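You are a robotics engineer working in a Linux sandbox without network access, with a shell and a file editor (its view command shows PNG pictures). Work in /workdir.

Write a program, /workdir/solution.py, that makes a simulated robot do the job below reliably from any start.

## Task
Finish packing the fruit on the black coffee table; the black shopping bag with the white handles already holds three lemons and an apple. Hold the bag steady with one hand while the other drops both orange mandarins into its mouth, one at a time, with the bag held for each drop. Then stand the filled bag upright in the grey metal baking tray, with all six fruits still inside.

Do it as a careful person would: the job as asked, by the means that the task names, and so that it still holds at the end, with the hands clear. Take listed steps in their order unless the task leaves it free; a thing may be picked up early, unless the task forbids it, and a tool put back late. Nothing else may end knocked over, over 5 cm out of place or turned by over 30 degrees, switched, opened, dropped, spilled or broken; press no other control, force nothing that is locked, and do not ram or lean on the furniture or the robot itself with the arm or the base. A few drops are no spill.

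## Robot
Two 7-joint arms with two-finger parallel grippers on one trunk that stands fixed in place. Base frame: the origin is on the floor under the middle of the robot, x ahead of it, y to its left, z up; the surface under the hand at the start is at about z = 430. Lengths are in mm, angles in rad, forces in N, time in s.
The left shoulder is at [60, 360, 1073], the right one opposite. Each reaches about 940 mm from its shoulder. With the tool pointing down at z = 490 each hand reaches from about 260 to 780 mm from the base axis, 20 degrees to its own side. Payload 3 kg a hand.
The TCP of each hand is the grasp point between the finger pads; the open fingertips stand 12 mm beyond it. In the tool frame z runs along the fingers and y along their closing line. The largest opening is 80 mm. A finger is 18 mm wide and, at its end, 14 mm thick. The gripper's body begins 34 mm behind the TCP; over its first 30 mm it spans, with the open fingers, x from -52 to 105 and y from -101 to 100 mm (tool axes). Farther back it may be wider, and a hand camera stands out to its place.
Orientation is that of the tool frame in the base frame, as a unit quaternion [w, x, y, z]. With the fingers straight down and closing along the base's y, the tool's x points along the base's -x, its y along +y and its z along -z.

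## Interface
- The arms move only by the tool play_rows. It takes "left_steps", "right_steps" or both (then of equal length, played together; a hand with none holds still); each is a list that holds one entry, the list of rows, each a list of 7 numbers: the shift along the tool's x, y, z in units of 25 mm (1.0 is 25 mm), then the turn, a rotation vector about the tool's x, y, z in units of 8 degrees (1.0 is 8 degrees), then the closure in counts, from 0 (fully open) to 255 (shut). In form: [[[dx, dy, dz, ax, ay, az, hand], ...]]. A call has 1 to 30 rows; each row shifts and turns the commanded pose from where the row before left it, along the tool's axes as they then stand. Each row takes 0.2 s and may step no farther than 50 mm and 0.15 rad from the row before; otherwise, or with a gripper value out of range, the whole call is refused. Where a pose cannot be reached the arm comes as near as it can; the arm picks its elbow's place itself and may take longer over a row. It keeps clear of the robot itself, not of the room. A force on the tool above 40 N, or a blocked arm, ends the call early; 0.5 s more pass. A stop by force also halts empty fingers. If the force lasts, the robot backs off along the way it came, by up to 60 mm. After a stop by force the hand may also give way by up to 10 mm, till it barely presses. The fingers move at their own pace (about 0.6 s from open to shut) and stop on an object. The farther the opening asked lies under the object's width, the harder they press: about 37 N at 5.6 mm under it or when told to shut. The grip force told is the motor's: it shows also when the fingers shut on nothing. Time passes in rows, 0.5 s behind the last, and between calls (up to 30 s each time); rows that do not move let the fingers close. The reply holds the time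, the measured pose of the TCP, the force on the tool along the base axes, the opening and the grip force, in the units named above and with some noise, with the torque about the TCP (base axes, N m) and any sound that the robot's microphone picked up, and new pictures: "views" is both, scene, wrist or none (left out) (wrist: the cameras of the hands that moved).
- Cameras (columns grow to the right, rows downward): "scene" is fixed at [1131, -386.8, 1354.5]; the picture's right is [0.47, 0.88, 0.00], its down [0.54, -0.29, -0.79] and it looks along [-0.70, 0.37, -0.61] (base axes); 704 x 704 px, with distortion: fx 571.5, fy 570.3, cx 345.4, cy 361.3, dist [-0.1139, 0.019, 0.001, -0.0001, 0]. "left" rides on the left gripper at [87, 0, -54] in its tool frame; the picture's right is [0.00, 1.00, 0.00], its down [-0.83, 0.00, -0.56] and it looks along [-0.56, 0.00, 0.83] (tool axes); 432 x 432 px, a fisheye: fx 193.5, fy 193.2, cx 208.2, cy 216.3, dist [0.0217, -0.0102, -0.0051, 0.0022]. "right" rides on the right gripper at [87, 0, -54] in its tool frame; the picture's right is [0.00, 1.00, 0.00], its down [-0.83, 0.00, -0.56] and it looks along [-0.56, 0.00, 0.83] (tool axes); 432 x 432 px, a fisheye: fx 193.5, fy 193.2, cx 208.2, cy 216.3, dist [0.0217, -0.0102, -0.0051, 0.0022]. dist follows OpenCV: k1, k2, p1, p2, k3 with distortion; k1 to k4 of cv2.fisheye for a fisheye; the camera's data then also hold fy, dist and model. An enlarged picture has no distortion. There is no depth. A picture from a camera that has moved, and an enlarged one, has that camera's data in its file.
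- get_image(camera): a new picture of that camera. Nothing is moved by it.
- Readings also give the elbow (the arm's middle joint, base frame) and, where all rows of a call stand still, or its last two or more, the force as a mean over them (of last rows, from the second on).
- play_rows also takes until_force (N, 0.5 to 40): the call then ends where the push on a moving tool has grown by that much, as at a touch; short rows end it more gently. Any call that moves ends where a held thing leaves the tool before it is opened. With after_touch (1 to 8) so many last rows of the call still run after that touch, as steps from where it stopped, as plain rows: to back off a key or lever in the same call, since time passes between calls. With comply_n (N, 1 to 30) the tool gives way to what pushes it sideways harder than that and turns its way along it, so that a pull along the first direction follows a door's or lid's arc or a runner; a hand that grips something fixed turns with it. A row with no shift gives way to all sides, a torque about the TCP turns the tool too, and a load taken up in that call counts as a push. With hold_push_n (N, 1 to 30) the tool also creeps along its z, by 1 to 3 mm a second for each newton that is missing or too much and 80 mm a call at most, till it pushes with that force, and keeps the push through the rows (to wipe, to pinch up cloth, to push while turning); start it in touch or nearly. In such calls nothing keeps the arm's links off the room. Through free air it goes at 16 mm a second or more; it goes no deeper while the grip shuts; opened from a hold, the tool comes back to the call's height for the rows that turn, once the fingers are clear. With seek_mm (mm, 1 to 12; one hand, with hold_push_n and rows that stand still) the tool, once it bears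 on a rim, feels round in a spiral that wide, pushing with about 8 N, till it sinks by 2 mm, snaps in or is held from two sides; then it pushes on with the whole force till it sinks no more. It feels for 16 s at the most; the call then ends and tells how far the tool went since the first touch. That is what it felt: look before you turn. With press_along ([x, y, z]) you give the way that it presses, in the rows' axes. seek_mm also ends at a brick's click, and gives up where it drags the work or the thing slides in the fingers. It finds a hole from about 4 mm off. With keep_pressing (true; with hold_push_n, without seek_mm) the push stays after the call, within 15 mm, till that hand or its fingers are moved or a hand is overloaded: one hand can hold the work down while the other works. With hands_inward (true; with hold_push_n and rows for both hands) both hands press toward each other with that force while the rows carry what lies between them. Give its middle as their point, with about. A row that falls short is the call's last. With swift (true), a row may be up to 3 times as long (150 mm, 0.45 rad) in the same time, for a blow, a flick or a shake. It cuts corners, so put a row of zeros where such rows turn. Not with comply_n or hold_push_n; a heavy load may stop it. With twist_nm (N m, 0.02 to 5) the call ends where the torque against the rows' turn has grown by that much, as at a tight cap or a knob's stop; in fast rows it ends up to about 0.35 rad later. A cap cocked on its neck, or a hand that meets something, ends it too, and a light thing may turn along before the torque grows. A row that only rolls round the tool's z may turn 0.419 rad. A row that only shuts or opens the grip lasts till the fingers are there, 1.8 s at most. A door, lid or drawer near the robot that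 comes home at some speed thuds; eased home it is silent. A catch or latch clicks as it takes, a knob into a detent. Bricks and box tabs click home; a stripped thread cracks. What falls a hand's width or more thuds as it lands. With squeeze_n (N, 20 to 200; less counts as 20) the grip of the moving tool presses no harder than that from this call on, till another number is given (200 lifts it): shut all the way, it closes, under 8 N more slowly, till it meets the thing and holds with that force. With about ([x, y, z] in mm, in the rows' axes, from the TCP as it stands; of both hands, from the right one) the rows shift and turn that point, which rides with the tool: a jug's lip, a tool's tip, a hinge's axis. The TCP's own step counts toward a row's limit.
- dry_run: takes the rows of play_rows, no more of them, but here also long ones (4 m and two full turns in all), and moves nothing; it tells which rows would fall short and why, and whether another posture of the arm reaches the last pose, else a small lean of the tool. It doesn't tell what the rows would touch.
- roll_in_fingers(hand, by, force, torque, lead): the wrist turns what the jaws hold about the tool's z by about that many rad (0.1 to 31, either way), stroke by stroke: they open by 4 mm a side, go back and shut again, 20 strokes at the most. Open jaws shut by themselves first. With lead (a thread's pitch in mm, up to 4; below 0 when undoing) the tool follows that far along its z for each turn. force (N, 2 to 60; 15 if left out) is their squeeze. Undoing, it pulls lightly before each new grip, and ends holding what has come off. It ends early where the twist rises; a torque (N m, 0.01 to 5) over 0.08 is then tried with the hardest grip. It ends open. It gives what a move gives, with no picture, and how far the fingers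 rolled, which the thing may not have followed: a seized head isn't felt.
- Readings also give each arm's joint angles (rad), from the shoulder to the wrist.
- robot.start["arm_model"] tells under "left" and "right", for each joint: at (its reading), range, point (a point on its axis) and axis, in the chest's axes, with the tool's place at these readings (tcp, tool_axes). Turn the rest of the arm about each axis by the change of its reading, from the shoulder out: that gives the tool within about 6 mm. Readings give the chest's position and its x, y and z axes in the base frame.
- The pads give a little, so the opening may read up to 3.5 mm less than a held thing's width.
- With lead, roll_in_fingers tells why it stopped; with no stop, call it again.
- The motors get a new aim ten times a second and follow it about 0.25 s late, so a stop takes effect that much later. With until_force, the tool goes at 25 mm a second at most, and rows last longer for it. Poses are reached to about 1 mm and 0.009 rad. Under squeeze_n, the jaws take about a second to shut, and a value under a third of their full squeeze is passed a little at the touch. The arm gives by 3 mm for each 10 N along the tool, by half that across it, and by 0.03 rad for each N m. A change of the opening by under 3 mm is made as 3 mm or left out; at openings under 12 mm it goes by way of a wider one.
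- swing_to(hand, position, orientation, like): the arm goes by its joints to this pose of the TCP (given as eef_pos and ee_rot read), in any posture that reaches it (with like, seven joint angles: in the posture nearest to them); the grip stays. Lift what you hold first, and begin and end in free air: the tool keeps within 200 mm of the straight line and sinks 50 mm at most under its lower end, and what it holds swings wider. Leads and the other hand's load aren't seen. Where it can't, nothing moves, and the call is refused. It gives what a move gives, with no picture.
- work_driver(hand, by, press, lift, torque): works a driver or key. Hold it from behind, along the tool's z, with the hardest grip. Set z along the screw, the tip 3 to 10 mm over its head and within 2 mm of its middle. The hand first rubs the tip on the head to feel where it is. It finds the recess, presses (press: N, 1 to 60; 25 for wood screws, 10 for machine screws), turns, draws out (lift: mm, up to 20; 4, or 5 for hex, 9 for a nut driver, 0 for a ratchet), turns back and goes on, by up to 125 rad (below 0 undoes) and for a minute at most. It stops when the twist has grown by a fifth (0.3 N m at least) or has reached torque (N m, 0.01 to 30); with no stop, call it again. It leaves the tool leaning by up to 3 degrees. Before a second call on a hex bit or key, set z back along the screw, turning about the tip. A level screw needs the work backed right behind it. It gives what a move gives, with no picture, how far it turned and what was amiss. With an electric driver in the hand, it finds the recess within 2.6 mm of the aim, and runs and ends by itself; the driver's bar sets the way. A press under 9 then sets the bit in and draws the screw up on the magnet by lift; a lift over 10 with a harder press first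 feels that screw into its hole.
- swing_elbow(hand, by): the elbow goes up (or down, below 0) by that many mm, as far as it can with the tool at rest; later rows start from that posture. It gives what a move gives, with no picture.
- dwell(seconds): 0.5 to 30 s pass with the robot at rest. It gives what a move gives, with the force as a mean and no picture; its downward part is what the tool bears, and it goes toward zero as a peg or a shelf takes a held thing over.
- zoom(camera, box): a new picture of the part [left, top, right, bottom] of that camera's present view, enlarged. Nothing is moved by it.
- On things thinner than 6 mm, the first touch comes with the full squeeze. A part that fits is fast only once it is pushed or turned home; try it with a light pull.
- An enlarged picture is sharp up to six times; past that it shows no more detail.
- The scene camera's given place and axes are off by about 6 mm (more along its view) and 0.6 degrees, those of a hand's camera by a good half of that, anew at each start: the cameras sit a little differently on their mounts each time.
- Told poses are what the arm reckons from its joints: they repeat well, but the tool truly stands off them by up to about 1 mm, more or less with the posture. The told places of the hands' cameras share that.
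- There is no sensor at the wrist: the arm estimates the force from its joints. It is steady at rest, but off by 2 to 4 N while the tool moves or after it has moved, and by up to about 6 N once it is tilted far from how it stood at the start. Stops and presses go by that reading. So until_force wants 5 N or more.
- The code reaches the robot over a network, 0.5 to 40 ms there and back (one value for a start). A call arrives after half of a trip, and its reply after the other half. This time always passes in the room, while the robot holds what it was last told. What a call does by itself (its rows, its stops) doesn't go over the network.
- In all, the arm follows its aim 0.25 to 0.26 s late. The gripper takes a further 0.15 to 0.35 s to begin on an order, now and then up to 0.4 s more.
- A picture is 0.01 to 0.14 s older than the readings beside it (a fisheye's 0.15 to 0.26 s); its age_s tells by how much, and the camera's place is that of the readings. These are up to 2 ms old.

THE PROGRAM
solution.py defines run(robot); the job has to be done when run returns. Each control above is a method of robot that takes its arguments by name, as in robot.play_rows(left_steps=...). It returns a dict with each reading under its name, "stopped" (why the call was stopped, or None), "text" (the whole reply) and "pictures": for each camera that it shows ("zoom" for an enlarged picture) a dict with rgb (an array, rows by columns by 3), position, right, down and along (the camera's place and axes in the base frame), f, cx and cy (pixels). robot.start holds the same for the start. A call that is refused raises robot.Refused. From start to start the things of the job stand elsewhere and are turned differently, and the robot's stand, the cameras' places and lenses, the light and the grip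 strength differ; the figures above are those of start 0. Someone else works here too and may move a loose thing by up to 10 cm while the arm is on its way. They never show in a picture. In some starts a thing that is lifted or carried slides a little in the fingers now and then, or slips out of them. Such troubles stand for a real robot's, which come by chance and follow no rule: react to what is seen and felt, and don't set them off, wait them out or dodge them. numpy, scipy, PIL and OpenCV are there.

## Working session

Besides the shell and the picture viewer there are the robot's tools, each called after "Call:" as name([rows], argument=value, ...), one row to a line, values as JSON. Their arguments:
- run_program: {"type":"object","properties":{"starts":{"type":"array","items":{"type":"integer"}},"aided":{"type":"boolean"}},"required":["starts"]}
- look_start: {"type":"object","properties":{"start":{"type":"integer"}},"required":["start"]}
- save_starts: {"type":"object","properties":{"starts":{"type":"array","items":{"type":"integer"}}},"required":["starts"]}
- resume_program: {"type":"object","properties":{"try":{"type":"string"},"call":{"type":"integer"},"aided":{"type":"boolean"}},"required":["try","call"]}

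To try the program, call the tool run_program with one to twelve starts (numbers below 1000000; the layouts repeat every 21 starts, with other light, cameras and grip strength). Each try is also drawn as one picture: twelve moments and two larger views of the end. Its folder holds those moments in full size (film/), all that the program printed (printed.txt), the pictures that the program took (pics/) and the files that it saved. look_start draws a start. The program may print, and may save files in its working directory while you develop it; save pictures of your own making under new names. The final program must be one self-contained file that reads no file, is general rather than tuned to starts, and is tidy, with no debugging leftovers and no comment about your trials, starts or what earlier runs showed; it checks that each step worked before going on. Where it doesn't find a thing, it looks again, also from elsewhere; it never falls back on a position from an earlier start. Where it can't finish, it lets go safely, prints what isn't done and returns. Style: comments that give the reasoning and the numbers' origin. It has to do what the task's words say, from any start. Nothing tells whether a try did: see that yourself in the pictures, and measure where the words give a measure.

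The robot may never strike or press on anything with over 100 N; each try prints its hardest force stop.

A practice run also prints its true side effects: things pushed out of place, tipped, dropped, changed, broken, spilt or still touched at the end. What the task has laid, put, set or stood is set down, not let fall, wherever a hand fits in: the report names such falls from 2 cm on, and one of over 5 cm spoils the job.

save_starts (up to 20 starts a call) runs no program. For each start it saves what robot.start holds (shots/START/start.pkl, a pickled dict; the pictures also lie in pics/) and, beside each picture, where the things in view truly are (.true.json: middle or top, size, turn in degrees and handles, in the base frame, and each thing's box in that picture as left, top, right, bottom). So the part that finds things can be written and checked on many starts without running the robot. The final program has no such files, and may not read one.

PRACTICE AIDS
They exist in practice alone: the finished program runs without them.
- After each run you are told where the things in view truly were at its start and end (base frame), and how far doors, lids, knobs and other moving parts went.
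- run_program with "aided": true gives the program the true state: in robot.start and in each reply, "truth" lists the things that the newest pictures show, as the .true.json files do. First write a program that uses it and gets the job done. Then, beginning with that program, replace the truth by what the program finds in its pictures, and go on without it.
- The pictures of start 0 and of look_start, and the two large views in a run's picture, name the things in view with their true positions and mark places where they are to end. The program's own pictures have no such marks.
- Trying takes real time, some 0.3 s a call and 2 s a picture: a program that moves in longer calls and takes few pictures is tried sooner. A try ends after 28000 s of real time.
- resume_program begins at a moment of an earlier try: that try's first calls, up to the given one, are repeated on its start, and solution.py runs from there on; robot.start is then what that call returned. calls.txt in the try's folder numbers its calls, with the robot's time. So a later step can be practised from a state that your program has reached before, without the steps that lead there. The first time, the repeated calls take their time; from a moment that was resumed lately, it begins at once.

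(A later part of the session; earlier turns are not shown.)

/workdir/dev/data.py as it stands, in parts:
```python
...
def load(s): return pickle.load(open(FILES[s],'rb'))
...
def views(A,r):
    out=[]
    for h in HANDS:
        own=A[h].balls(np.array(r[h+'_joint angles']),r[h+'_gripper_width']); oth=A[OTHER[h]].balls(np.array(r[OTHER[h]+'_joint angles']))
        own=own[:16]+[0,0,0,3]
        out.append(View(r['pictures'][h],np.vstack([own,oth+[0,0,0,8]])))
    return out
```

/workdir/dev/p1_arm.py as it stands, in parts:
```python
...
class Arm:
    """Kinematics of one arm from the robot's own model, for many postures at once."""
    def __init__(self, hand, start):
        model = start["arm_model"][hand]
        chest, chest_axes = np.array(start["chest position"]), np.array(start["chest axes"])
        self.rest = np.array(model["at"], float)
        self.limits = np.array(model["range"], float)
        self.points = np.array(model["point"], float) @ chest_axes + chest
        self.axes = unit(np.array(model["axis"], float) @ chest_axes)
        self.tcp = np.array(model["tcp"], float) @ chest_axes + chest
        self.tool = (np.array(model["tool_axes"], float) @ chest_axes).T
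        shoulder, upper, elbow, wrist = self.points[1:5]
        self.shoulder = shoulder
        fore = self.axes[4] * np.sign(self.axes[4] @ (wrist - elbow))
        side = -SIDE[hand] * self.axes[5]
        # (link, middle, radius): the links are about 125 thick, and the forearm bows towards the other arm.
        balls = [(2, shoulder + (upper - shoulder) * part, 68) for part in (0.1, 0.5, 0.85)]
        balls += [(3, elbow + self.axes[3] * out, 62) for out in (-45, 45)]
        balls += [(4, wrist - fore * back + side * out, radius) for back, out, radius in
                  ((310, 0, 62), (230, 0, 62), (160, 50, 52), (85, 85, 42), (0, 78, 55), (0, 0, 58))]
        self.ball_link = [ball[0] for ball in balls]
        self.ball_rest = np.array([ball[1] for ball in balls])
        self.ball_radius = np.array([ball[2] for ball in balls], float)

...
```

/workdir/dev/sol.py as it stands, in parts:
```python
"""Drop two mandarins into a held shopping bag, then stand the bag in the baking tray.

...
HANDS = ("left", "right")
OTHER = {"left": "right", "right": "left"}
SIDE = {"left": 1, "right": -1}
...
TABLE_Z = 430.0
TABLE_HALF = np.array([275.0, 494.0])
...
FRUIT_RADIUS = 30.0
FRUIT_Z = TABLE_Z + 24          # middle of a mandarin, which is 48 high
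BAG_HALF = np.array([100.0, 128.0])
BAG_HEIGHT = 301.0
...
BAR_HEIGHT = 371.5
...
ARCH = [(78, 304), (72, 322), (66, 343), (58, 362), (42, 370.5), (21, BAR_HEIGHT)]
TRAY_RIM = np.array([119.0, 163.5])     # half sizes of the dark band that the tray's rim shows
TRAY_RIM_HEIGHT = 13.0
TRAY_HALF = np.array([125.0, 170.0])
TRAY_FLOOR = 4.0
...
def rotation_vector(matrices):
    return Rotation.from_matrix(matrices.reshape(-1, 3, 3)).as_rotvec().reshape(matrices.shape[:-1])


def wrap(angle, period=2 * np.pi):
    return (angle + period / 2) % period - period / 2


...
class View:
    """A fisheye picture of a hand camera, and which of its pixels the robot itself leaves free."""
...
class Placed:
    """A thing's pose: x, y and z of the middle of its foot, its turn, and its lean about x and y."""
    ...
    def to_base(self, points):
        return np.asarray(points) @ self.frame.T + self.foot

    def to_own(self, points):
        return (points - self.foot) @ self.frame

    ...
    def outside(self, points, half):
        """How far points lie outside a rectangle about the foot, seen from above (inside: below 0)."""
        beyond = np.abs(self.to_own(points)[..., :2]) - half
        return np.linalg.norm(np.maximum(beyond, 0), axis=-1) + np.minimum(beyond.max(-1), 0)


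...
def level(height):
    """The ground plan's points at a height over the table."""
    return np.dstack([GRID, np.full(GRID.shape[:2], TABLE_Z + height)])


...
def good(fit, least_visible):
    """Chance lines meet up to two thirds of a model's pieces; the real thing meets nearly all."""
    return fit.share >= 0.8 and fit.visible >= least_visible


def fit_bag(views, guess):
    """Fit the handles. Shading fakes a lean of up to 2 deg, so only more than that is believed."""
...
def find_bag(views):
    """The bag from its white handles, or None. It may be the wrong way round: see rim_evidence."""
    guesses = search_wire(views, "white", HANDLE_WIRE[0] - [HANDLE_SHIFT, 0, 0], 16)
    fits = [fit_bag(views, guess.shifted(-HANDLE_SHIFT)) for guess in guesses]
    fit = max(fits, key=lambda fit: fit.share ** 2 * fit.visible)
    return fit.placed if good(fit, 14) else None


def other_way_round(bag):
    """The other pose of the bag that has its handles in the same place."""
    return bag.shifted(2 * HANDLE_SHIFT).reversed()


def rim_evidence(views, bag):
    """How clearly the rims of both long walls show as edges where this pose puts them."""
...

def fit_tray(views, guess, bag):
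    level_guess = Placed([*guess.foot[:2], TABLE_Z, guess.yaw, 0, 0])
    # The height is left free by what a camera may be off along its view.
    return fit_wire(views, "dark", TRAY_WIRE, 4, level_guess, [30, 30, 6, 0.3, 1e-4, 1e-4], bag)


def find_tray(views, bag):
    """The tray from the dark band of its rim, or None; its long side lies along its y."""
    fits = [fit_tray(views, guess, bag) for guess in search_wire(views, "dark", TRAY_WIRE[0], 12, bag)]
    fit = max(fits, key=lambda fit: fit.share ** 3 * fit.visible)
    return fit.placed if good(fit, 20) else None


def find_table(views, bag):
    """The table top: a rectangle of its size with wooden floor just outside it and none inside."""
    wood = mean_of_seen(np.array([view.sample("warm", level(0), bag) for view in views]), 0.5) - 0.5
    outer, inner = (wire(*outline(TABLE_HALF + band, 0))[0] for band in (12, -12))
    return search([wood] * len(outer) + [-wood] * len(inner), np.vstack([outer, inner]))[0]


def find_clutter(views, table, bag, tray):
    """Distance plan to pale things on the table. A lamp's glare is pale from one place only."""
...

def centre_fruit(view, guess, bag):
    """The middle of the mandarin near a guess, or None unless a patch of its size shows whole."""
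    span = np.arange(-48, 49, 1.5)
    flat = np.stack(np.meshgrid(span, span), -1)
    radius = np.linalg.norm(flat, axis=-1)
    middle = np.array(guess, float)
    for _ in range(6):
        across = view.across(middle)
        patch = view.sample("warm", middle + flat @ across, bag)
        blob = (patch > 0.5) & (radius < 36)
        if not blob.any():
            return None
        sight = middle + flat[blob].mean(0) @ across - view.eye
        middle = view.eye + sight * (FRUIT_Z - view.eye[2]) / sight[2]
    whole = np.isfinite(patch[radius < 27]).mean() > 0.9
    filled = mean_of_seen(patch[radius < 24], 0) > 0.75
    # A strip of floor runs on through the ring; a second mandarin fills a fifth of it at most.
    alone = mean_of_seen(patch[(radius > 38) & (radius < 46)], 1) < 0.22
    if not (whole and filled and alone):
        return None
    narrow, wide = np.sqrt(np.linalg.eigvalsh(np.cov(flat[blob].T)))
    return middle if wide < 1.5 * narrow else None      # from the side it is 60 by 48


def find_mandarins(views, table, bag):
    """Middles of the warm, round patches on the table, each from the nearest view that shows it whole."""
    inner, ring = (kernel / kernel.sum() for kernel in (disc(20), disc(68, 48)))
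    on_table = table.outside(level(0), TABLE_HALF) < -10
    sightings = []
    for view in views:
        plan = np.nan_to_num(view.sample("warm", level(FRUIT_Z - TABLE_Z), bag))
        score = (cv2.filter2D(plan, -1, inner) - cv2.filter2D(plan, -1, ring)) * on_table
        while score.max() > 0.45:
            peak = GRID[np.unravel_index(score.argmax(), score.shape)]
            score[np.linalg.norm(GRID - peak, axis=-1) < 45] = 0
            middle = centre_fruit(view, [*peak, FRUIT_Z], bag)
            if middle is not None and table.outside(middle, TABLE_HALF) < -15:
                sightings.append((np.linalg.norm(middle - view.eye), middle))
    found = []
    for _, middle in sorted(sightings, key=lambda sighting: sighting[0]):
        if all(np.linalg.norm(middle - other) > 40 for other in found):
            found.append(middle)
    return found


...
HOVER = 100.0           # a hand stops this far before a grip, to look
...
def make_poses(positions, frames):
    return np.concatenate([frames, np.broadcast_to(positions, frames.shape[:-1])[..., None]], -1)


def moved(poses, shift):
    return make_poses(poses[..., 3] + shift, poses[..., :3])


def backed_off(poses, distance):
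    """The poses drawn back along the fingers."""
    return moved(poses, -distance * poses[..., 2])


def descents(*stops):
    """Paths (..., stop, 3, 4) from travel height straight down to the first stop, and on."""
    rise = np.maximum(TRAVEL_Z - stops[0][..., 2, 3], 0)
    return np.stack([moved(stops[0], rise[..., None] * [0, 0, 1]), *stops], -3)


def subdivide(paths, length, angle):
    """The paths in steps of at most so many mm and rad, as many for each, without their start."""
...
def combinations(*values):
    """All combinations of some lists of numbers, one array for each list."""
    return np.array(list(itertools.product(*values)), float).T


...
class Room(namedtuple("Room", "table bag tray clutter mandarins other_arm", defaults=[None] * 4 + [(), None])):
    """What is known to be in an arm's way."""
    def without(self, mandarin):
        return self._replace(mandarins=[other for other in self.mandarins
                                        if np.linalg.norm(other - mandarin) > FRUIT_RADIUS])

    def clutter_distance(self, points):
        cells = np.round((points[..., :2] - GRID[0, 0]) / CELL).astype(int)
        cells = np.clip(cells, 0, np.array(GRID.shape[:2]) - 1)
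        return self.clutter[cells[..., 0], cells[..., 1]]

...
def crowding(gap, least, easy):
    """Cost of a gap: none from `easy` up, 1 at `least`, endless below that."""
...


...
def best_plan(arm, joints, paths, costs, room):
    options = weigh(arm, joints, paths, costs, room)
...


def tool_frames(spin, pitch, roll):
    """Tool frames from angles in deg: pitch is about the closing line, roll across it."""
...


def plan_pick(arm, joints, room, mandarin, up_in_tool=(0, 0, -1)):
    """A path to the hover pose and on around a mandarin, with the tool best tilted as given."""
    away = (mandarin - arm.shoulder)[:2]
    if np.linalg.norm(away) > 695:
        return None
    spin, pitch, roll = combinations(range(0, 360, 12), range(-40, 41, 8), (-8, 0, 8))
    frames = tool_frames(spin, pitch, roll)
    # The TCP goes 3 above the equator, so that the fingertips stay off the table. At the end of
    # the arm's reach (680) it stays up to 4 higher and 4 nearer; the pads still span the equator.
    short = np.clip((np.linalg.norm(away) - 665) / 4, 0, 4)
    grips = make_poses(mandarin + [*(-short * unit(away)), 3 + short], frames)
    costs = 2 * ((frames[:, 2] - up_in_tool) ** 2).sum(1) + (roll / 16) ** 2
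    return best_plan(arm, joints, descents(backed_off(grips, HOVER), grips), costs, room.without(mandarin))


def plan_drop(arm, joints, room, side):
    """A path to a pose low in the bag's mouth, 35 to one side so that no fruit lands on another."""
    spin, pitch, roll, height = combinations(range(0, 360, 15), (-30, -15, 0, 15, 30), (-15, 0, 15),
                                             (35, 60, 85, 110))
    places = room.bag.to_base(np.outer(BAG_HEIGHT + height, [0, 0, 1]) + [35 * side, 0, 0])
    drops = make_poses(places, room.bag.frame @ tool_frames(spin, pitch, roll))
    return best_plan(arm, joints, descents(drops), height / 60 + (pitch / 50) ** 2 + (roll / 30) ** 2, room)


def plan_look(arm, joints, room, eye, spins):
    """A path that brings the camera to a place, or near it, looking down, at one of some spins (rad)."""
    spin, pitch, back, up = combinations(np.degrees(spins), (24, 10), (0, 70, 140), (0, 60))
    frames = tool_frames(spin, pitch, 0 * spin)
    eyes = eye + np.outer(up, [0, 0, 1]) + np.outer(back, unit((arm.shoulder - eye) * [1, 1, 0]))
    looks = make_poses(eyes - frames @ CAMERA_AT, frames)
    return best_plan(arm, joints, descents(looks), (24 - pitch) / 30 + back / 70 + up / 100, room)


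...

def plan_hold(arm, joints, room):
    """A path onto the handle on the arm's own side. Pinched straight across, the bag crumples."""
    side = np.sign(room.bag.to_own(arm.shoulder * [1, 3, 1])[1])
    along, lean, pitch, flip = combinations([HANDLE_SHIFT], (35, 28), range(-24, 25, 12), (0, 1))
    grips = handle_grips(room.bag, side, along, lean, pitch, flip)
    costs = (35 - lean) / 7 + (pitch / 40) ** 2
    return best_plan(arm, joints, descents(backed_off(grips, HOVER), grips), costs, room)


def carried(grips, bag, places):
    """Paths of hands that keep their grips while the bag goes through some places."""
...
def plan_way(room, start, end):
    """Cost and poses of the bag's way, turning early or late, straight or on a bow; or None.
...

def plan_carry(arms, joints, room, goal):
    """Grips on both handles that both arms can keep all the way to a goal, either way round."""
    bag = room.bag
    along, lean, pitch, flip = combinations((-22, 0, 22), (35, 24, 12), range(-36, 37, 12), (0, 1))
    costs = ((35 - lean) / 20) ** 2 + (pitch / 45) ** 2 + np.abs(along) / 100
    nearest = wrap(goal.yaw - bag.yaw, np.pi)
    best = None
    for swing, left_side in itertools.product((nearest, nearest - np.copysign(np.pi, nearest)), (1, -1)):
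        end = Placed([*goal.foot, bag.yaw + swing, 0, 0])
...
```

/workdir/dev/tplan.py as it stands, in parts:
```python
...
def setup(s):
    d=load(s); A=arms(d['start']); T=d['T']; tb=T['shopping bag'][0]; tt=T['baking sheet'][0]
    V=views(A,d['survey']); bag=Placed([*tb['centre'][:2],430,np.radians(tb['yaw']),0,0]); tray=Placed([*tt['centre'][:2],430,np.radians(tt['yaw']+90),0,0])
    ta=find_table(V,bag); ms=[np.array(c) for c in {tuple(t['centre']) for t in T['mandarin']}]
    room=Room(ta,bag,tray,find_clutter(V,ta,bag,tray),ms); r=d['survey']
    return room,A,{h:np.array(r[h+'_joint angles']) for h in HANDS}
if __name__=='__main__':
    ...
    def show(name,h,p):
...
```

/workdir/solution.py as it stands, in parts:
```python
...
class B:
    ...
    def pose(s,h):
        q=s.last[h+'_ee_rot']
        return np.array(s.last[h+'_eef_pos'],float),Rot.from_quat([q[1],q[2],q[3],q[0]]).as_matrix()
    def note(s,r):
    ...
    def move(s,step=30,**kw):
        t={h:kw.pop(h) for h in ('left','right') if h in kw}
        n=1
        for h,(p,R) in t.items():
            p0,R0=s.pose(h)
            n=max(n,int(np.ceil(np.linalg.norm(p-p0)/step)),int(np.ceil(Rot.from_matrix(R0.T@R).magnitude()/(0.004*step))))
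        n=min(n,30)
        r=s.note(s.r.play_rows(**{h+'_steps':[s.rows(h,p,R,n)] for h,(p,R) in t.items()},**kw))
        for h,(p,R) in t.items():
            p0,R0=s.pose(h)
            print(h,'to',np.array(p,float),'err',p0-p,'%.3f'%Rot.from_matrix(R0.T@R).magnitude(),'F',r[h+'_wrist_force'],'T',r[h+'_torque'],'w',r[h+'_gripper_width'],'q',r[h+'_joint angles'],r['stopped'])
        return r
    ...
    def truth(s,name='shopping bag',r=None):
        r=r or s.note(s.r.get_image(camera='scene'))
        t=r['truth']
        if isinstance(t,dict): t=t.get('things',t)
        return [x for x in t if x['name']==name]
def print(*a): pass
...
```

```bash
cd /workdir/dev; python3 - <<'E'
s=open('p3_plan.py').read()
a=s.index("def plan_drop"); b=s.index("def plan_look")
s=s[:a]+'''def plan_drop(arm, joints, room, side):
    """A path to a pose low in the bag's mouth, best 35 to one side, where no other fruit lies."""
    spin, pitch, roll, height, nearer = combinations(range(0, 360, 20), range(-45, 46, 15), (-18, 0, 18),
                                                     (35, 60, 85, 115), (0, 1))
    towards_arm = np.sign(room.bag.to_own(arm.shoulder)) * [35, 50, 0]
    places = np.where(nearer[:, None], towards_arm, [35 * side, 0, 0]) + np.outer(BAG_HEIGHT + height, [0, 0, 1])
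    drops = make_poses(room.bag.to_base(places), room.bag.frame @ tool_frames(spin, pitch, roll))
    costs = height / 60 + (pitch / 50) ** 2 + (roll / 30) ** 2 + 1.5 * nearer
    return best_plan(arm, joints, descents(drops), costs, room)


'''+s[b:]
s=s.replace("(24, 10), (0, 70, 140)","(32, 16), (0, 70, 140)").replace("(24 - pitch) / 30","(32 - pitch) / 30")
open('p3_plan.py','w').write(s)
E
cat > p4_job.py <<'E'

# ---------------------------------------------------------------- moving

SQUEEZE = 20            # the least there is; it carries either load and neither dents nor crumples
TOUCH = 9               # the force reading wanders by up to 4 while the arm moves
# Openings that mean a thing is held: its thickness, less what the pads give.
HELD_WIDTH = {"mandarin": (42, 68), "bag": (8, 22)}


class Setback(Exception):
    """A step did not work out; the job is taken up again from a fresh look."""


class Body:
    """The robot's controls, in poses instead of rows."""

    def __init__(self, robot):
        self.robot = robot
        self.reading = dict(robot.start)
        self.arms = {hand: Arm(hand, robot.start) for hand in HANDS}
        self.load = dict.fromkeys(HANDS)
        self.way_back = {hand: [] for hand in HANDS}

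    def pose(self, hand):
        w, *xyz = self.reading[hand + "_ee_rot"]
        return make_poses(self.reading[hand + "_eef_pos"], Rotation.from_quat([*xyz, w]).as_matrix())

    def joints(self, hand):
        return np.array(self.reading[hand + "_joint angles"], float)

    def width(self, hand):
        return self.reading[hand + "_gripper_width"]

    def balls(self, hand):
        return self.arms[hand].balls(self.joints(hand), self.width(hand))

    def holding(self, load):
        return [hand for hand in HANDS if self.load[hand] == load]

    def view(self, hand):
        self.reading.update(self.robot.get_image(camera=hand))
        own = self.balls(hand)[:16] + [0, 0, 0, 3]      # fingers and palm
        if self.load[hand] == "mandarin":
            own = np.vstack([own, [*self.pose(hand)[:, 3], FRUIT_RADIUS + 8]])
        return View(self.reading["pictures"][hand], np.vstack([own, self.balls(OTHER[hand]) + [0, 0, 0, 8]]))

    def rows(self, hand, steps):
        rows, before = [], self.pose(hand)
        for step in steps:
            shift = before[:, :3].T @ (step[:, 3] - before[:, 3])
            twist = rotation_vector(before[:, :3].T @ step[:, :3])
            rows.append([*map(float, shift / 25), *map(float, np.degrees(twist) / 8), 255 * bool(self.load[hand])])
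            before = step
        return [rows]

    def follow(self, paths, length=35, angle=0.12, **options):
        """Move hands together through poses, by so many mm and rad a row. Gives why it stopped, if it did."""
        hands = list(paths)
        steps = subdivide(np.array([[self.pose(hand), *paths[hand]] for hand in hands]), length, angle)
        for part in np.array_split(steps, -(-steps.shape[1] // 30), axis=1):
            rows = {hand + "_steps": self.rows(hand, own) for hand, own in zip(hands, part)}
            self.reading.update(self.robot.play_rows(**rows, **options))
            if self.reading["stopped"]:
                return self.reading["stopped"]
        return None

    def move(self, paths, length=35, angle=0.12, **options):
        """Follow paths and make sure that the hands arrived with what they held."""
        stopped = self.follow(paths, length, angle, **options)
        self.check_grips()
        if stopped:
            raise Setback(stopped)
        for hand, path in paths.items():
            if np.linalg.norm(self.pose(hand)[:, 3] - path[-1][:, 3]) > 6:
                raise Setback(f"the {hand} hand fell short")

    def enter(self, hand, plan):
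        """Swing to the top of a planned path and go down to its first stop."""
        top, first = plan.path[:2]
        *xyz, w = Rotation.from_matrix(top[:, :3]).as_quat().tolist()
        self.reading.update(self.robot.swing_to(hand=hand, position=top[:, 3].tolist(), orientation=[w, *xyz],
                                                like=plan.top.tolist()))
        self.check_grips()
        if self.reading["stopped"]:
            raise Setback(self.reading["stopped"])
        if top[2, 3] > first[2, 3]:
            self.way_back[hand] = [top]
            self.move({hand: [first]})

    def approach(self, grips):
        """Bring hands from their hover poses to grips, slowly enough to stop at a touch."""
        for hand, grip in grips.items():
            self.way_back[hand] = list(descents(backed_off(grip, HOVER))[::-1])
        self.move({hand: [backed_off(grip, HOVER * 0.7)] for hand, grip in grips.items()}, 20)
        self.move({hand: [grip] for hand, grip in grips.items()}, 5, until_force=TOUCH)

    def retreat(self, hands):
        """Go back the way the hands came: along the fingers first, or they would hook a handle."""
        paths = {hand: self.way_back[hand] for hand in hands if self.way_back[hand]}
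        if len({len(path) for path in paths.values()}) > 1:
            for hand in paths:
                self.retreat([hand])
        elif paths:
            stopped = self.follow(paths, 25)
            if not stopped:
                self.way_back.update({hand: [] for hand in paths})
            self.check_grips()
            if stopped:
                raise Setback(stopped)

    def set_grip(self, hands, load):
        """Shut hands on a load, or open them with None."""
        self.load.update(dict.fromkeys(hands, load))
        rows = {hand + "_steps": [[[0] * 6 + [255 * bool(load)]] * 4] for hand in hands}
        self.reading.update(self.robot.play_rows(**rows, squeeze_n=SQUEEZE))

    def lost(self):
        """The hands that are shut without their load between the fingers."""
        return [hand for hand, load in self.load.items()
                if load and not HELD_WIDTH[load][0] < self.width(hand) < HELD_WIDTH[load][1]]

    def check_grips(self):
        for hand in self.lost():
            raise Setback(f"the {hand} hand does not hold the {self.load[hand]}")


# ---------------------------------------------------------------- the job

class Job:
    def __init__(self, robot):
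        self.body = Body(robot)
        self.room = Room()
        self.way_round = 0.0        # evidence so far that room.bag is the right way round
        self.dropper = None
        self.packed = 0
        self.lifted = False

    def room_for(self, hand):
        return self.room._replace(other_arm=self.body.balls(OTHER[hand]))

    def plan(self, planner, hand, *arguments):
        return planner(self.body.arms[hand], self.body.joints(hand), self.room_for(hand), *arguments)

    def act(self, planner, hand, *arguments):
        """Plan an action and go to its first stop. Gives its last pose."""
        plan = self.plan(planner, hand, *arguments)
        if plan is None:
            raise Setback(f"the {hand} arm has no free way")
        self.body.enter(hand, plan)
        return plan.path[-1]

    # ---- looking

    def look_from(self, hand, eye, spins=np.radians([0, -45, 45, -90, 90, 180])):
        """The view from about a place, in a list that is empty if the hand cannot go there."""
        plan = self.plan(plan_look, hand, np.array(eye, float), spins)
        if plan is None:
            return []
        self.body.enter(hand, plan)
        view = self.body.view(hand)
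        self.body.retreat([hand])
        return [view]

    def park(self, hand):
        """Go to the place high over the hand's own side, which overlooks the table."""
        plan = self.plan(plan_look, hand, np.array([520, 290 * SIDE[hand], 1100.0]), [0.0])
        if plan and np.abs(plan.top - self.body.joints(hand)).max() > 0.1:
            self.body.enter(hand, plan)

    def note_bag(self, bag, views):
        """Take over a sighting of the bag, keeping count of which way round it stands."""
        if self.room.bag and np.cos(bag.yaw - self.room.bag.yaw) < 0:
            bag = other_way_round(bag)
        self.way_round += rim_evidence(views, bag) - rim_evidence(views, other_way_round(bag))
        if self.way_round < 0:
            bag, self.way_round = other_way_round(bag), -self.way_round
        if bag.lean < 0.01:
            # Standing upright, its height is that of its ground, which is known better than it is seen.
            in_tray = self.room.tray and self.room.tray.outside(bag.foot, TRAY_HALF - BAG_HALF) < 0
            bag = Placed([*bag.foot[:2], TABLE_Z + TRAY_FLOOR * bool(in_tray), bag.yaw, 0, 0])
        self.room = self.room._replace(bag=bag)

    def interpret(self, views):
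        """Find all the things in some views. Gives what is missing, or None."""
        if not self.body.holding("bag"):
            bag = find_bag(views)
            if bag is None:
                return "the bag"
            self.note_bag(bag, views)
        bag, table, clutter = self.room.bag, self.room.table, self.room.clutter
        tray = find_tray(views, bag)
        if tray is None and self.room.tray is None:
            return "the tray"
        if table is None:
            table = find_table(views, bag)
            clutter = find_clutter(views, table, bag, tray)
        self.room = Room(table, bag, tray or self.room.tray, clutter, find_mandarins(views, table, bag))
        loose = len(self.room.mandarins) + len(self.body.holding("mandarin"))
        return "a mandarin" if loose + self.packed < 2 else None

    def survey(self):
        """Look over the table from both sides, and from further places while something is missing."""
        free = [hand for hand in HANDS if self.body.load[hand] != "bag"]
        for hand in free:
            self.park(hand)
        views = [self.body.view(hand) for hand in free]
        missing = self.interpret(views)
        # Between them these places see the table on all sides of the bag, wherever it stands.
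        for x, y in ((620, 0), (380, 0), (700, 250), (700, -250), (330, 450), (330, -450), (620, 500), (620, -500)):
            if not missing:
                return
            hand = max(free, key=lambda hand: SIDE[hand] * (y or -self.bag_side()))
            views += self.look_from(hand, [x, y, 1000])
            self.park(hand)
            missing = self.interpret(views)
        if missing:
            raise Setback(f"cannot find {missing}")

    def bag_side(self):
        return np.sign(self.room.bag.foot[1]) if self.room.bag else 1

    def see_bag(self, hands, views=()):
        """Look at the handles from near by. Gives the views; the bag must still be about where it was."""
        views = [*views, *(self.body.view(hand) for hand in hands)]
        fit = fit_bag(views, self.room.bag)
        top = [0, 0, BAR_HEIGHT]
        if not good(fit, 6) or np.linalg.norm((fit.placed.to_base(top) - self.room.bag.to_base(top))[:2]) > 20:
            raise Setback("the bag is no longer where it was")
        self.note_bag(fit.placed, views)
        return views

    # ---- mandarins

    def pick(self, hand, mandarin):
        grip = self.act(plan_pick, hand, mandarin)
        for limit in (25, 9):       # from the hover pose, and again with the fingers around it
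            seen = centre_fruit(self.body.view(hand), mandarin, self.room.bag)
            if seen is None or np.linalg.norm(seen - mandarin) > limit:
                raise Setback("the mandarin is no longer where it was")
            if limit == 25:
                grip, mandarin = moved(grip, seen - mandarin), seen
                self.body.approach({hand: grip})
        self.body.set_grip([hand], "mandarin")
        self.body.check_grips()
        self.room = self.room.without(mandarin)
        self.body.retreat([hand])

    def put_down(self, hand):
        """Set the held mandarin on a free place of the table that the other hand reaches as well."""
        room, arms = self.room, self.body.arms
        places = level(FRUIT_Z - TABLE_Z)[::8, ::8].reshape(-1, 3)
        space = np.min([-room.table.outside(places, TABLE_HALF), room.bag.outside(places, BAG_HALF) - 20,
                        room.tray.outside(places, TRAY_HALF), room.clutter_distance(places) - 40,
                        *(np.linalg.norm(places - other, axis=1) - 50 for other in room.mandarins)], 0)
        reach = np.max([np.linalg.norm((places - arm.shoulder)[:, :2], axis=1) for arm in arms.values()], 0)
        cost = crowding(space, 35, 90) + crowding(-reach, -670, -590)
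        for index in np.argsort(cost)[:min(np.isfinite(cost).sum(), 12)]:
            # Held at the tilt that it was picked with, it comes to lie on its flat side and stays.
            plan = self.plan(plan_pick, hand, places[index], self.body.pose(hand)[2, :3])
            if plan and self.can_pack(OTHER[hand], places[index]):
                break
        else:
            raise Setback("there is no free place for the mandarin")
        self.body.enter(hand, plan)
        self.body.way_back[hand] = list(plan.path[-2::-1])
        self.body.move({hand: [moved(plan.path[-1], [0, 0, 15])]}, 20)
        self.body.follow({hand: [moved(plan.path[-1], [0, 0, -2])]}, 1.5, until_force=6)
        self.body.set_grip([hand], None)
        self.room = room._replace(mandarins=[*room.mandarins, places[index]])
        self.body.retreat([hand])

    def can_pack(self, hand, mandarin):
        """Whether a hand can pick a mandarin while the other one holds the bag."""
        arms, holder = self.body.arms, OTHER[hand]
        joints = self.body.joints(holder)
        if self.body.load[holder] != "bag":
            hold = plan_hold(arms[holder], joints, self.room)
            if hold is None:
                return False
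            joints = hold.bottom
        room = self.room._replace(other_arm=arms[holder].balls(joints))
        return plan_pick(arms[hand], self.body.joints(hand), room, mandarin) is not None

    def bring_within_reach(self):
        """Let the holding hand first move any mandarin that the dropping hand cannot get at."""
        holder = OTHER[self.dropper]
        for mandarin in self.room.mandarins:
            if not self.can_pack(self.dropper, mandarin):
                self.release()
                self.park(self.dropper)
                self.pick(holder, mandarin)
                self.put_down(holder)

    def drop(self, hand):
        self.act(plan_drop, hand, 1 if self.packed else -1)
        self.body.check_grips()
        self.body.set_grip([hand], None)
        self.packed += 1
        self.body.retreat([hand])

    def pack(self):
        if self.dropper is None:
            self.dropper = "right" if self.bag_side() > 0 else "left"
        dropper, holder = self.dropper, OTHER[self.dropper]
        if self.body.load[holder] == "mandarin":
            self.put_down(holder)
        self.bring_within_reach()
        while self.room.mandarins or self.body.load[dropper]:
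            if not self.body.load[holder]:
                self.grasp_bag({holder: self.act(plan_hold, holder)})
            if not self.body.load[dropper]:
                shoulder = self.body.arms[dropper].shoulder
                self.pick(dropper, max(self.room.mandarins, key=lambda place: np.linalg.norm(place - shoulder)))
            self.drop(dropper)
        self.release()

    # ---- the bag

    def grasp_bag(self, grips):
        """From the hover poses: aim anew, go in, look once more, and shut."""
        planned_for = self.room.bag
        views = self.see_bag(grips)
        seen = self.room.bag
        if np.cos(seen.yaw - planned_for.yaw) < 0:
            raise Setback("the bag stands the other way round")
        self.body.approach({hand: carried(grip, planned_for, [seen])[0] for hand, grip in grips.items()})
        self.see_bag(grips)
        if np.linalg.norm(self.room.bag.foot - seen.foot) > 9:
            raise Setback("the bag has moved")
        # Shutting centres the handles between the fingers, so the bag ends where they aimed.
        self.room = self.room._replace(bag=seen)
        self.body.set_grip(list(grips), "bag")
        self.body.check_grips()

    def release(self):
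        hands = self.body.holding("bag")
        if hands:
            self.body.set_grip(hands, None)
            self.body.retreat(hands)

    def measure_tray(self):
        """Fit the tray from near by, with the camera turned both ways so that its errors cancel."""
        tray = self.room.tray
        hand = "left" if tray.foot[1] > self.room.bag.foot[1] else "right"
        views = []
        for spin in (0, np.pi):
            views += self.look_from(hand, [*tray.foot[:2], TABLE_Z + 350], [wrap(tray.yaw, np.pi) + spin])
        self.park(hand)
        fit = fit_tray(views, tray, self.room.bag) if views else None
        tray = fit.placed if fit and good(fit, 20) else find_tray(views, self.room.bag) if views else tray
        if tray is None:
            raise Setback("cannot find the tray")
        self.room = self.room._replace(tray=tray)

    def carry_to(self, places):
        """Move the bag with both hands through some places, slowly enough that the fruit lies still."""
        bag, grips = self.held
        self.body.move({hand: carried(grip, bag, places) for hand, grip in grips.items()}, 16, 0.04)
        self.room = self.room._replace(bag=places[-1])

    def set_down(self, depth):
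        """Lower the bag till it stands, open, and draw the hands back."""
        hands = [hand for hand in self.body.holding("bag") if hand not in self.body.lost()]
        if hands:
            self.body.follow({hand: [moved(self.body.pose(hand), [0, 0, -depth])] for hand in hands},
                             1.5, until_force=7)
        self.lifted = False
        for hand in self.body.holding("bag"):
            self.body.way_back[hand] = list(descents(backed_off(self.body.pose(hand), HOVER))[::-1])
        self.release()

    def carry(self, goal):
        carry = plan_carry(self.body.arms, {hand: self.body.joints(hand) for hand in HANDS}, self.room, goal)
        if carry is None:
            raise Setback("the arms cannot carry the bag there")
        for hand in sorted(HANDS, key=lambda hand: -SIDE[hand] * self.bag_side()):
            self.body.enter(hand, carry.plans[hand])
        self.grasp_bag({hand: plan.path[-1] for hand, plan in carry.plans.items()})
        self.held = self.room.bag, {hand: self.body.pose(hand) for hand in HANDS}
        _, way = plan_way(self.room, self.room.bag, carry.end)
        self.lifted = True
        self.carry_to(way[:1])
        for part in (way[1:4], way[4:7], way[7:]):
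            self.carry_to(part)
            self.debug("carry", [self.body.view(hand) for hand in HANDS])
        self.set_down(way[-1].foot[2] - goal.foot[2] + 1)
        self.room = self.room._replace(bag=carry.end)

    def stand_in_tray(self):
        self.measure_tray()
        tray = self.room.tray
        self.carry(Placed([*tray.foot[:2], TABLE_Z + TRAY_FLOOR, tray.yaw, 0, 0]))
        self.debug("end", [self.body.view(hand) for hand in HANDS])
        for hand in HANDS:
            self.park(hand)

    def debug(self, *a):
        pass

    def recover(self):
        """Bring the hands back up after a setback; a good grip on a standing bag or a fruit is kept."""
        if self.lifted:
            self.set_down(self.room.bag.foot[2] - TABLE_Z + 1)
        if len(self.body.holding("bag")) == 2:
            self.release()
        if self.body.lost():
            self.body.set_grip(self.body.lost(), None)
        self.body.retreat([hand for hand in HANDS if self.body.load[hand] != "bag"])


def run(robot):
    job = Job(robot)
    for _ in range(3):
        try:
            job.recover()
            job.survey()
            job.pack()
            job.stand_in_tray()
            print("Done.")
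            return
        except (Setback, robot.Refused) as setback:
            print("Setback:", setback)
E
cat > dbg.py <<'E'


# ---- dev wrapper
import pickle, time as _time, traceback, inspect
_run = run
class _Proxy:
    def __init__(s, robot):
        s.r = robot; s.start = robot.start; s.Refused = robot.Refused; s.f = open('log.txt', 'w'); s.n = 0; s.last = dict(robot.start)
        s.views = []; s.job = None
    def log(s, *a):
        s.f.write(' '.join(str(x) for x in a) + '\n'); s.f.flush()
    def __getattr__(s, name):
        fn = getattr(s.r, name)
        def call(**kw):
            st = [f.function for f in inspect.stack(0)[1:9]]
            who = '<'.join(x for x in st if x not in ('follow', 'move', '_run', 'run', '<genexpr>', '<module>', 'w', 'call'))[:44]
            s.n += 1
            try: r = fn(**kw)
            except Exception as e:
                s.log(s.n, name, who, 'REFUSED', e); raise
            s.last.update(r)
            hands = [h for h in HANDS if h + '_steps' in kw or kw.get('hand') == h]
            o = ''
            for h in hands:
                o += ' | %s %s w%.1f F%s' % (h[0], np.round(r[h + '_eef_pos']).astype(int).tolist(), r[h + '_gripper_width'], np.round(r[h + '_wrist_force']).astype(int).tolist())
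                if name == 'swing_to': o += ' dq%.2f dp%.1f' % (np.abs(np.array(kw['like']) - r[h + '_joint angles']).max(), np.linalg.norm(np.array(kw['position']) - r[h + '_eef_pos']))
                if name == 'swing_to' or 'until_force' in kw: o += ' q' + str(np.round(r[h + '_joint angles'], 2).tolist())
            if 'heard' in r.get('text', ''): o += ' ' + r['text'][r['text'].index('heard'):][:30].split('\n')[0]
            if name == 'get_image':
                o += ' ' + kw['camera']
                for t in r.get('truth', []):
                    if t['name'] in ('shopping bag', 'baking sheet', 'mandarin'): o += ' %s%s' % (t['name'][0], [int(v) for v in t['centre']] + [int(t['yaw']), int(t['tilt'])])
                s.views.append((s.n, who, dict(s.last, pictures={kw['camera']: r['pictures'][kw['camera']]}), dict(s.job.body.load) if s.job else None, s.job.room._replace(clutter=None) if s.job else None))
            s.log(s.n, 't%.0f' % r['clock'], name[:5], who, o, 'STOP ' + r['stopped'] if r.get('stopped') else '')
            return r
        return call
def _p(x):
    return None if x is None else [round(float(v), 1) for v in (*x.foot, np.degrees(x.yaw), np.degrees(x.lean))]
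def run(robot):
    P = _Proxy(robot); g = globals(); t0 = _time.process_time()
    init = Job.__init__
    def ini(self, r): init(self, r); P.job = self
    Job.__init__ = ini
    def wrapf(name, show):
        f = g[name]
        def w(*a, **k):
            r = f(*a, **k); P.log('    ', name, show(r, a)); return r
        g[name] = w
    wrapf('fit_bag', lambda r, a: (_p(r.placed), round(float(r.share), 2), int(r.visible)) if r.share > .6 else '-')
    wrapf('fit_tray', lambda r, a: (_p(r.placed), round(float(r.share), 2), int(r.visible)) if r.share > .6 else '-')
    wrapf('find_mandarins', lambda r, a: [np.round(m[:2]).tolist() for m in r])
    wrapf('centre_fruit', lambda r, a: None if r is None else np.round(r[:2], 1).tolist())
    for n in ('plan_pick', 'plan_drop', 'plan_hold'): wrapf(n, lambda r, a: r and (round(float(r.cost), 1), np.round(r.bottom, 2).tolist()))
    wrapf('plan_carry', lambda r, a: r and (round(float(r.cost), 1), _p(r.end), [np.round(p.bottom, 2).tolist() for p in r.plans.values()]))
    for n in ('count_fruit',):
        if n in g: wrapf(n, lambda r, a: r)
    S = Setback.__init__
    def si(self, *a): S(self, *a); P.log('SETBACK', *a)
    Setback.__init__ = si
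    try: _run(P)
    except Exception:
        P.log(traceback.format_exc()); print(traceback.format_exc()[-600:])
    P.log('cpu %.0f' % (_time.process_time() - t0))
    pickle.dump([(n, who, {k: v for k, v in r.items() if k not in ('arm_model', 'text')}, load, room and [x.pose if x else None for x in room[:3]]) for n, who, r, load, room in P.views], open('views.pkl', 'wb'))
E
cat > build.sh <<'E'
#!/bin/sh
cd /workdir/dev; cat p0_head.py p1_arm.py p2_see.py p3_plan.py p4_job.py > sol.py
[ "$1" = dbg ] && cat sol.py dbg.py > ../solution.py
[ "$1" = final ] && cp sol.py ../solution.py
python3 -m py_compile sol.py
E
./build.sh dbg; python3 tplan.py 8
```

```text
--- 8
  pick NONE
    other 1.2 [605. -89. 457.] z[ 11. -12.] x[-0.6  0.7] [ 0.7  1.6 -0.3  1.3 -0.   0.3  1.6] gap 23
  drop 3.8 [ 656. -230.  816.] z[15. -9.] x[0.5 0.9] [ 0.8  1.2 -0.1  1.  -0.   0.7 -1.3] gap 35
  pick NONE
    other 1.1 [ 522. -185.  457.] z[ 7. -3.] x[-0.9  0.4] [ 0.5  1.4 -0.1  1.8  0.2 -0.1  0.7] gap 22
  drop 2.8 [ 656. -280.  791.] z[ 22. -18.] x[-0.7  0.6] [ 0.9  1.4 -0.1  0.8 -0.   0.5  0.2] gap 27
  carry 2.1 [136.3   0.    1.1   1.1   6.    0. ] z[ -0. -33.] x[-1.  0.] | z[ 0. 33.] x[-1.  0.] 1.9s 1.9s
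```

Call:
run_program(starts=[0], aided=true)

```text
start 0: the program ran to its end; ended at 3 s after 3 calls; force stops 0; side effects: none; picture: runs/010_start0/film.png
truly, at the start (base frame, mm): shopping bag middle [371.0, 180.0, 619.0], turned 0.0 degrees; mandarin middle [464.0, -14.0, 454.0], turned 3.0 degrees; mandarin middle [289.0, -79.0, 454.0], turned -33.0 degrees; baking sheet middle [581.0, -319.0, 439.0], turned 81.0 degrees
truly, at the end (base frame, mm): shopping bag middle [371.0, 180.0, 619.0], turned 0.0 degrees; mandarin middle [464.0, -14.0, 454.0], turned 3.0 degrees; mandarin middle [289.0, -79.0, 454.0], turned -33.0 degrees; baking sheet middle [581.0, -319.0, 439.0], turned 81.0 degrees
 run
    try: _run(P)
         ~~~~^^^
  File "solution.py", line 1202, in run
    job.survey()
    ~~~~~~~~~~^^
  File "solution.py", line 992, in survey
    views = [self.body.view(hand) for hand in free]
             ~~~~~~~~~~~~~~^^^^^^
  File "solution.py", line 827, in view
    self.reading.update(self.robot.get_image(camera=hand))
                        ~~~~~~~~~~~~~~~~~~~~^^^^^^^^^^^^^
  File "solution.py", line 1242, in call
    s.log(s.n, 't%.0f' % r['clock'], name[:5], who, o, 'STOP ' + r['stopped'] if r.get('stopped') else '')
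                         ~^^^^^^^^^
KeyError: 'clock'
```

```bash
cd /workdir/dev; wc -l p*.py; sed -i "s/'t%.0f' % r\['clock'\]/'t%.0f' % s.last['clock']/" dbg.py; ./build.sh dbg; cat ../runs/010_start0/log.txt | head; ls ../runs/010_start0
```

```text
   60 p0_head.py
  112 p1_arm.py
  309 p2_see.py
  305 p3_plan.py
  422 p4_job.py
 1208 total
1 t2 swing enter<park<survey<_run_code<_run_module_as_m  | l [565, 290, 1008] w80.0 F[0, -1, -1] dq0.02 dp0.5 q[0.07, 0.3, 0.05, 1.8, 0.05, 1.6, 0.11] 
2 t3 swing enter<park<survey<_run_code<_run_module_as_m  | r [566, -290, 1008] w80.0 F[1, -1, -1] dq0.03 dp0.6 q[0.11, 0.29, 0.0, 1.8, 0.06, 1.6, 0.1] 
Traceback (most recent call last):
  File "solution.py", line 1268, in run
    try: _run(P)
         ~~~~^^^
  File "solution.py", line 1202, in run
    job.survey()
    ~~~~~~~~~~^^
  File "solution.py", line 992, in survey
calls.txt
film
film.png
log.txt
pics
printed.txt
solution.py
views.pkl
```

Call:
run_program(starts=[0], aided=true)

```text
start 0: the program ran to its end; ended at 71 s after 37 calls; force stops 0; side effects: shopper is still touched; picture: runs/011_start0/film.png
truly, at the start (base frame, mm): shopping bag middle [371.0, 180.0, 619.0], turned 0.0 degrees; mandarin middle [464.0, -14.0, 454.0], turned 3.0 degrees; mandarin middle [289.0, -79.0, 454.0], turned -33.0 degrees; baking sheet middle [581.0, -319.0, 439.0], turned 81.0 degrees
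truly, at the end (base frame, mm): shopping bag middle [371.0, 178.0, 620.0], turned 0.0 degrees; mandarin middle [464.0, -14.0, 454.0], turned 3.0 degrees; mandarin middle [289.0, -79.0, 454.0], turned -33.0 degrees; baking sheet middle [581.0, -319.0, 439.0], turned 81.0 degrees; lemon middle [321.0, 99.0, 461.0], turned 0.0 degrees; modern chairs book middle [550.0, 99.0, 150.0], turned 90.0 degrees
Setback: the mandarin is no longer where it was
Setback: the mandarin is no longer where it was
Setback: the mandarin is no longer where it was
```

```bash
cd /workdir; cut -c1-220 runs/011_start0/log.txt | head -50; ls runs/011_start0/pics | head -30
```

```text
1 t2 swing enter<park<survey<_run_code<_run_module_as_m  | l [565, 290, 1008] w80.0 F[0, 0, -1] dq0.02 dp0.4 q[0.07, 0.3, 0.05, 1.8, 0.05, 1.6, 0.11] 
2 t3 swing enter<park<survey<_run_code<_run_module_as_m  | r [565, -290, 1008] w80.0 F[1, -1, -1] dq0.03 dp0.5 q[0.11, 0.29, 0.0, 1.81, 0.06, 1.59, 0.1] 
3 t3 get_i view<survey<_run_code<_run_module_as_main  left s[371, 180, 619, 0, 0] m[464, -14, 454, 3, 0] m[289, -79, 454, -33, 0] b[581, -319, 439, 81, 0] 
4 t3 get_i view<survey<_run_code<_run_module_as_main  right s[371, 180, 619, 0, 0] m[464, -14, 454, 3, 0] m[289, -79, 454, -33, 0] b[581, -319, 439, 81, 0] 
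     fit_bag ([372.4, 177.5, 433.5, -0.5, 0.0], 1.0, 24)
     fit_bag ([371.8, 177.6, 433.8, -0.3, 0.0], 1.0, 24)
     fit_bag ([595.4, 229.6, 431.2, -85.6, 0.0], 0.79, 24)
     fit_bag ([372.4, 177.6, 433.8, -0.5, 0.0], 1.0, 24)
     fit_tray ([582.7, -313.2, 430.5, -8.9, 0.0], 0.75, 40)
     fit_tray -
     fit_tray -
     fit_tray -
5 t7 swing enter<look_from<survey<_run_code<_run_module  | r [651, -31, 930] w80.0 F[-1, -1, 0] dq0.02 dp0.8 q[0.14, 0.7, 0.32, 1.46, 0.33, 1.24, 1.05] 
6 t7 play_ enter<look_from<survey  | r [652, -32, 909] w80.0 F[0, -1, 0] 
7 t7 get_i view<look_from<survey<_run_code<_run_module_  right s[371, 180, 619, 0, 0] m[464, -14, 454, 3, 0] m[289, -79, 454, -33, 0] b[581, -319, 439, 81, 0] 
8 t8 play_ retreat<look_from<survey<_run_code  | r [652, -32, 929] w80.0 F[0, 0, 0] 
9 t10 swing enter<park<survey<_run_code<_run_module_as_m  | r [565, -290, 1008] w80.0 F[-1, 1, -1] dq0.02 dp0.3 q[0.07, 0.29, 0.04, 1.8, 0.05, 1.6, 0.1] 
     fit_bag ([372.5, 180.2, 436.3, 1.0, 0.0], 1.0, 24)
     fit_bag ([372.8, 180.2, 436.1, 0.9, 0.0], 0.88, 24)
     fit_bag ([372.9, 180.2, 436.2, 1.0, 0.0], 0.96, 24)
     fit_bag -
     fit_tray ([583.6, -313.0, 430.6, -9.2, 0.0], 0.8, 40)
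     fit_tray -
     fit_tray -
     fit_tray -
     centre_fruit None
     centre_fruit [288.6, -72.6]
     centre_fruit [466.2, -5.1]
     centre_fruit [292.4, -74.9]
     centre_fruit [467.0, -9.4]
     centre_fruit None
     centre_fruit None
     find_mandarins [[467.0, -9.0], [292.0, -75.0]]
     plan_hold (1.9, [0.05, 0.19, -0.08, 2.71, 0.97, 0.77, -0.96])
     plan_pick (1.2, [0.4, 1.49, 0.24, 1.66, -0.04, -0.15, -1.02])
     plan_hold (1.9, [0.05, 0.19, -0.08, 2.71, 0.97, 0.77, -0.96])
     plan_pick (1.2, [0.38, 1.38, 0.26, 2.01, 0.03, 0.09, 0.66])
     plan_hold (1.9, [0.05, 0.19, -0.08, 2.71, 0.97, 0.77, -0.96])
10 t15 swing enter<act<pack<_run_code<_run_module_as_main  | l [399, 362, 930] w80.0 F[2, 0, -3] dq0.01 dp0.9 q[-0.03, -0.17, -0.22, 2.67, 0.56, 1.09, -0.67] 
11 t16 play_ enter<act<pack  | l [397, 361, 880] w80.0 F[3, -1, 0] 
12 t16 get_i view<see_bag<grasp_bag<pack  left s[371, 180, 619, 0, 0] m[464, -14, 454, 3, 0] m[289, -79, 454, -33, 0] b[581, -319, 439, 81, 0] 
     fit_bag ([369.8, 178.3, 432.1, -0.2, 0.0], 1.0, 24)
13 t17 play_ approach<grasp_bag<pack  | l [394, 343, 854] w80.0 F[3, 2, -1] 
14 t20 play_ approach<grasp_bag<pack  | l [378, 303, 800] w80.0 F[2, 0, -2] q[0.07, 0.19, -0.09, 2.71, 0.96, 0.78, -0.97] 
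15 t20 get_i view<see_bag<grasp_bag<pack  left s[371, 180, 619, 0, 0] m[464, -14, 454, 3, 0] m[289, -79, 454, -33, 0] b[581, -319, 439, 81, 0] 
     fit_bag ([369.5, 177.8, 430.2, -0.2, 0.0], 0.87, 23)
16 t25 play_ set_grip<grasp_bag<pack<_run_code<_run_modul  | l [378, 304, 799] w13.7 F[2, 2, -2] 
     plan_pick (1.2, [0.31, 1.49, 0.3, 1.57, -0.19, 0.19, -1.76])
17 t28 swing enter<act<pick<pack<_run_code  | r [485, -30, 930] w80.0 F[1, -2, 0] dq0.01 dp0.6 q[-0.16, 0.26, 0.77, 2.22, 0.14, 0.77, -1.81] 
18 t31 play_ enter<act<pick<pack  | r [486, -30, 553] w80.0 F[-1, 0, 0] 
000_left.json
000_left.png
000_right.json
000_right.png
000_scene.json
000_scene.png
003_left.json
003_left.png
004_right.json
004_right.png
008_right.json
008_right.png
014_left.json
014_left.png
018_left.json
018_left.png
023_right.json
023_right.png
027_right.json
027_right.png
031_right.json
031_right.png
035_right.json
035_right.png
038_right.json
038_right.png
042_right.json
042_right.png
046_right.json
046_right.png
```

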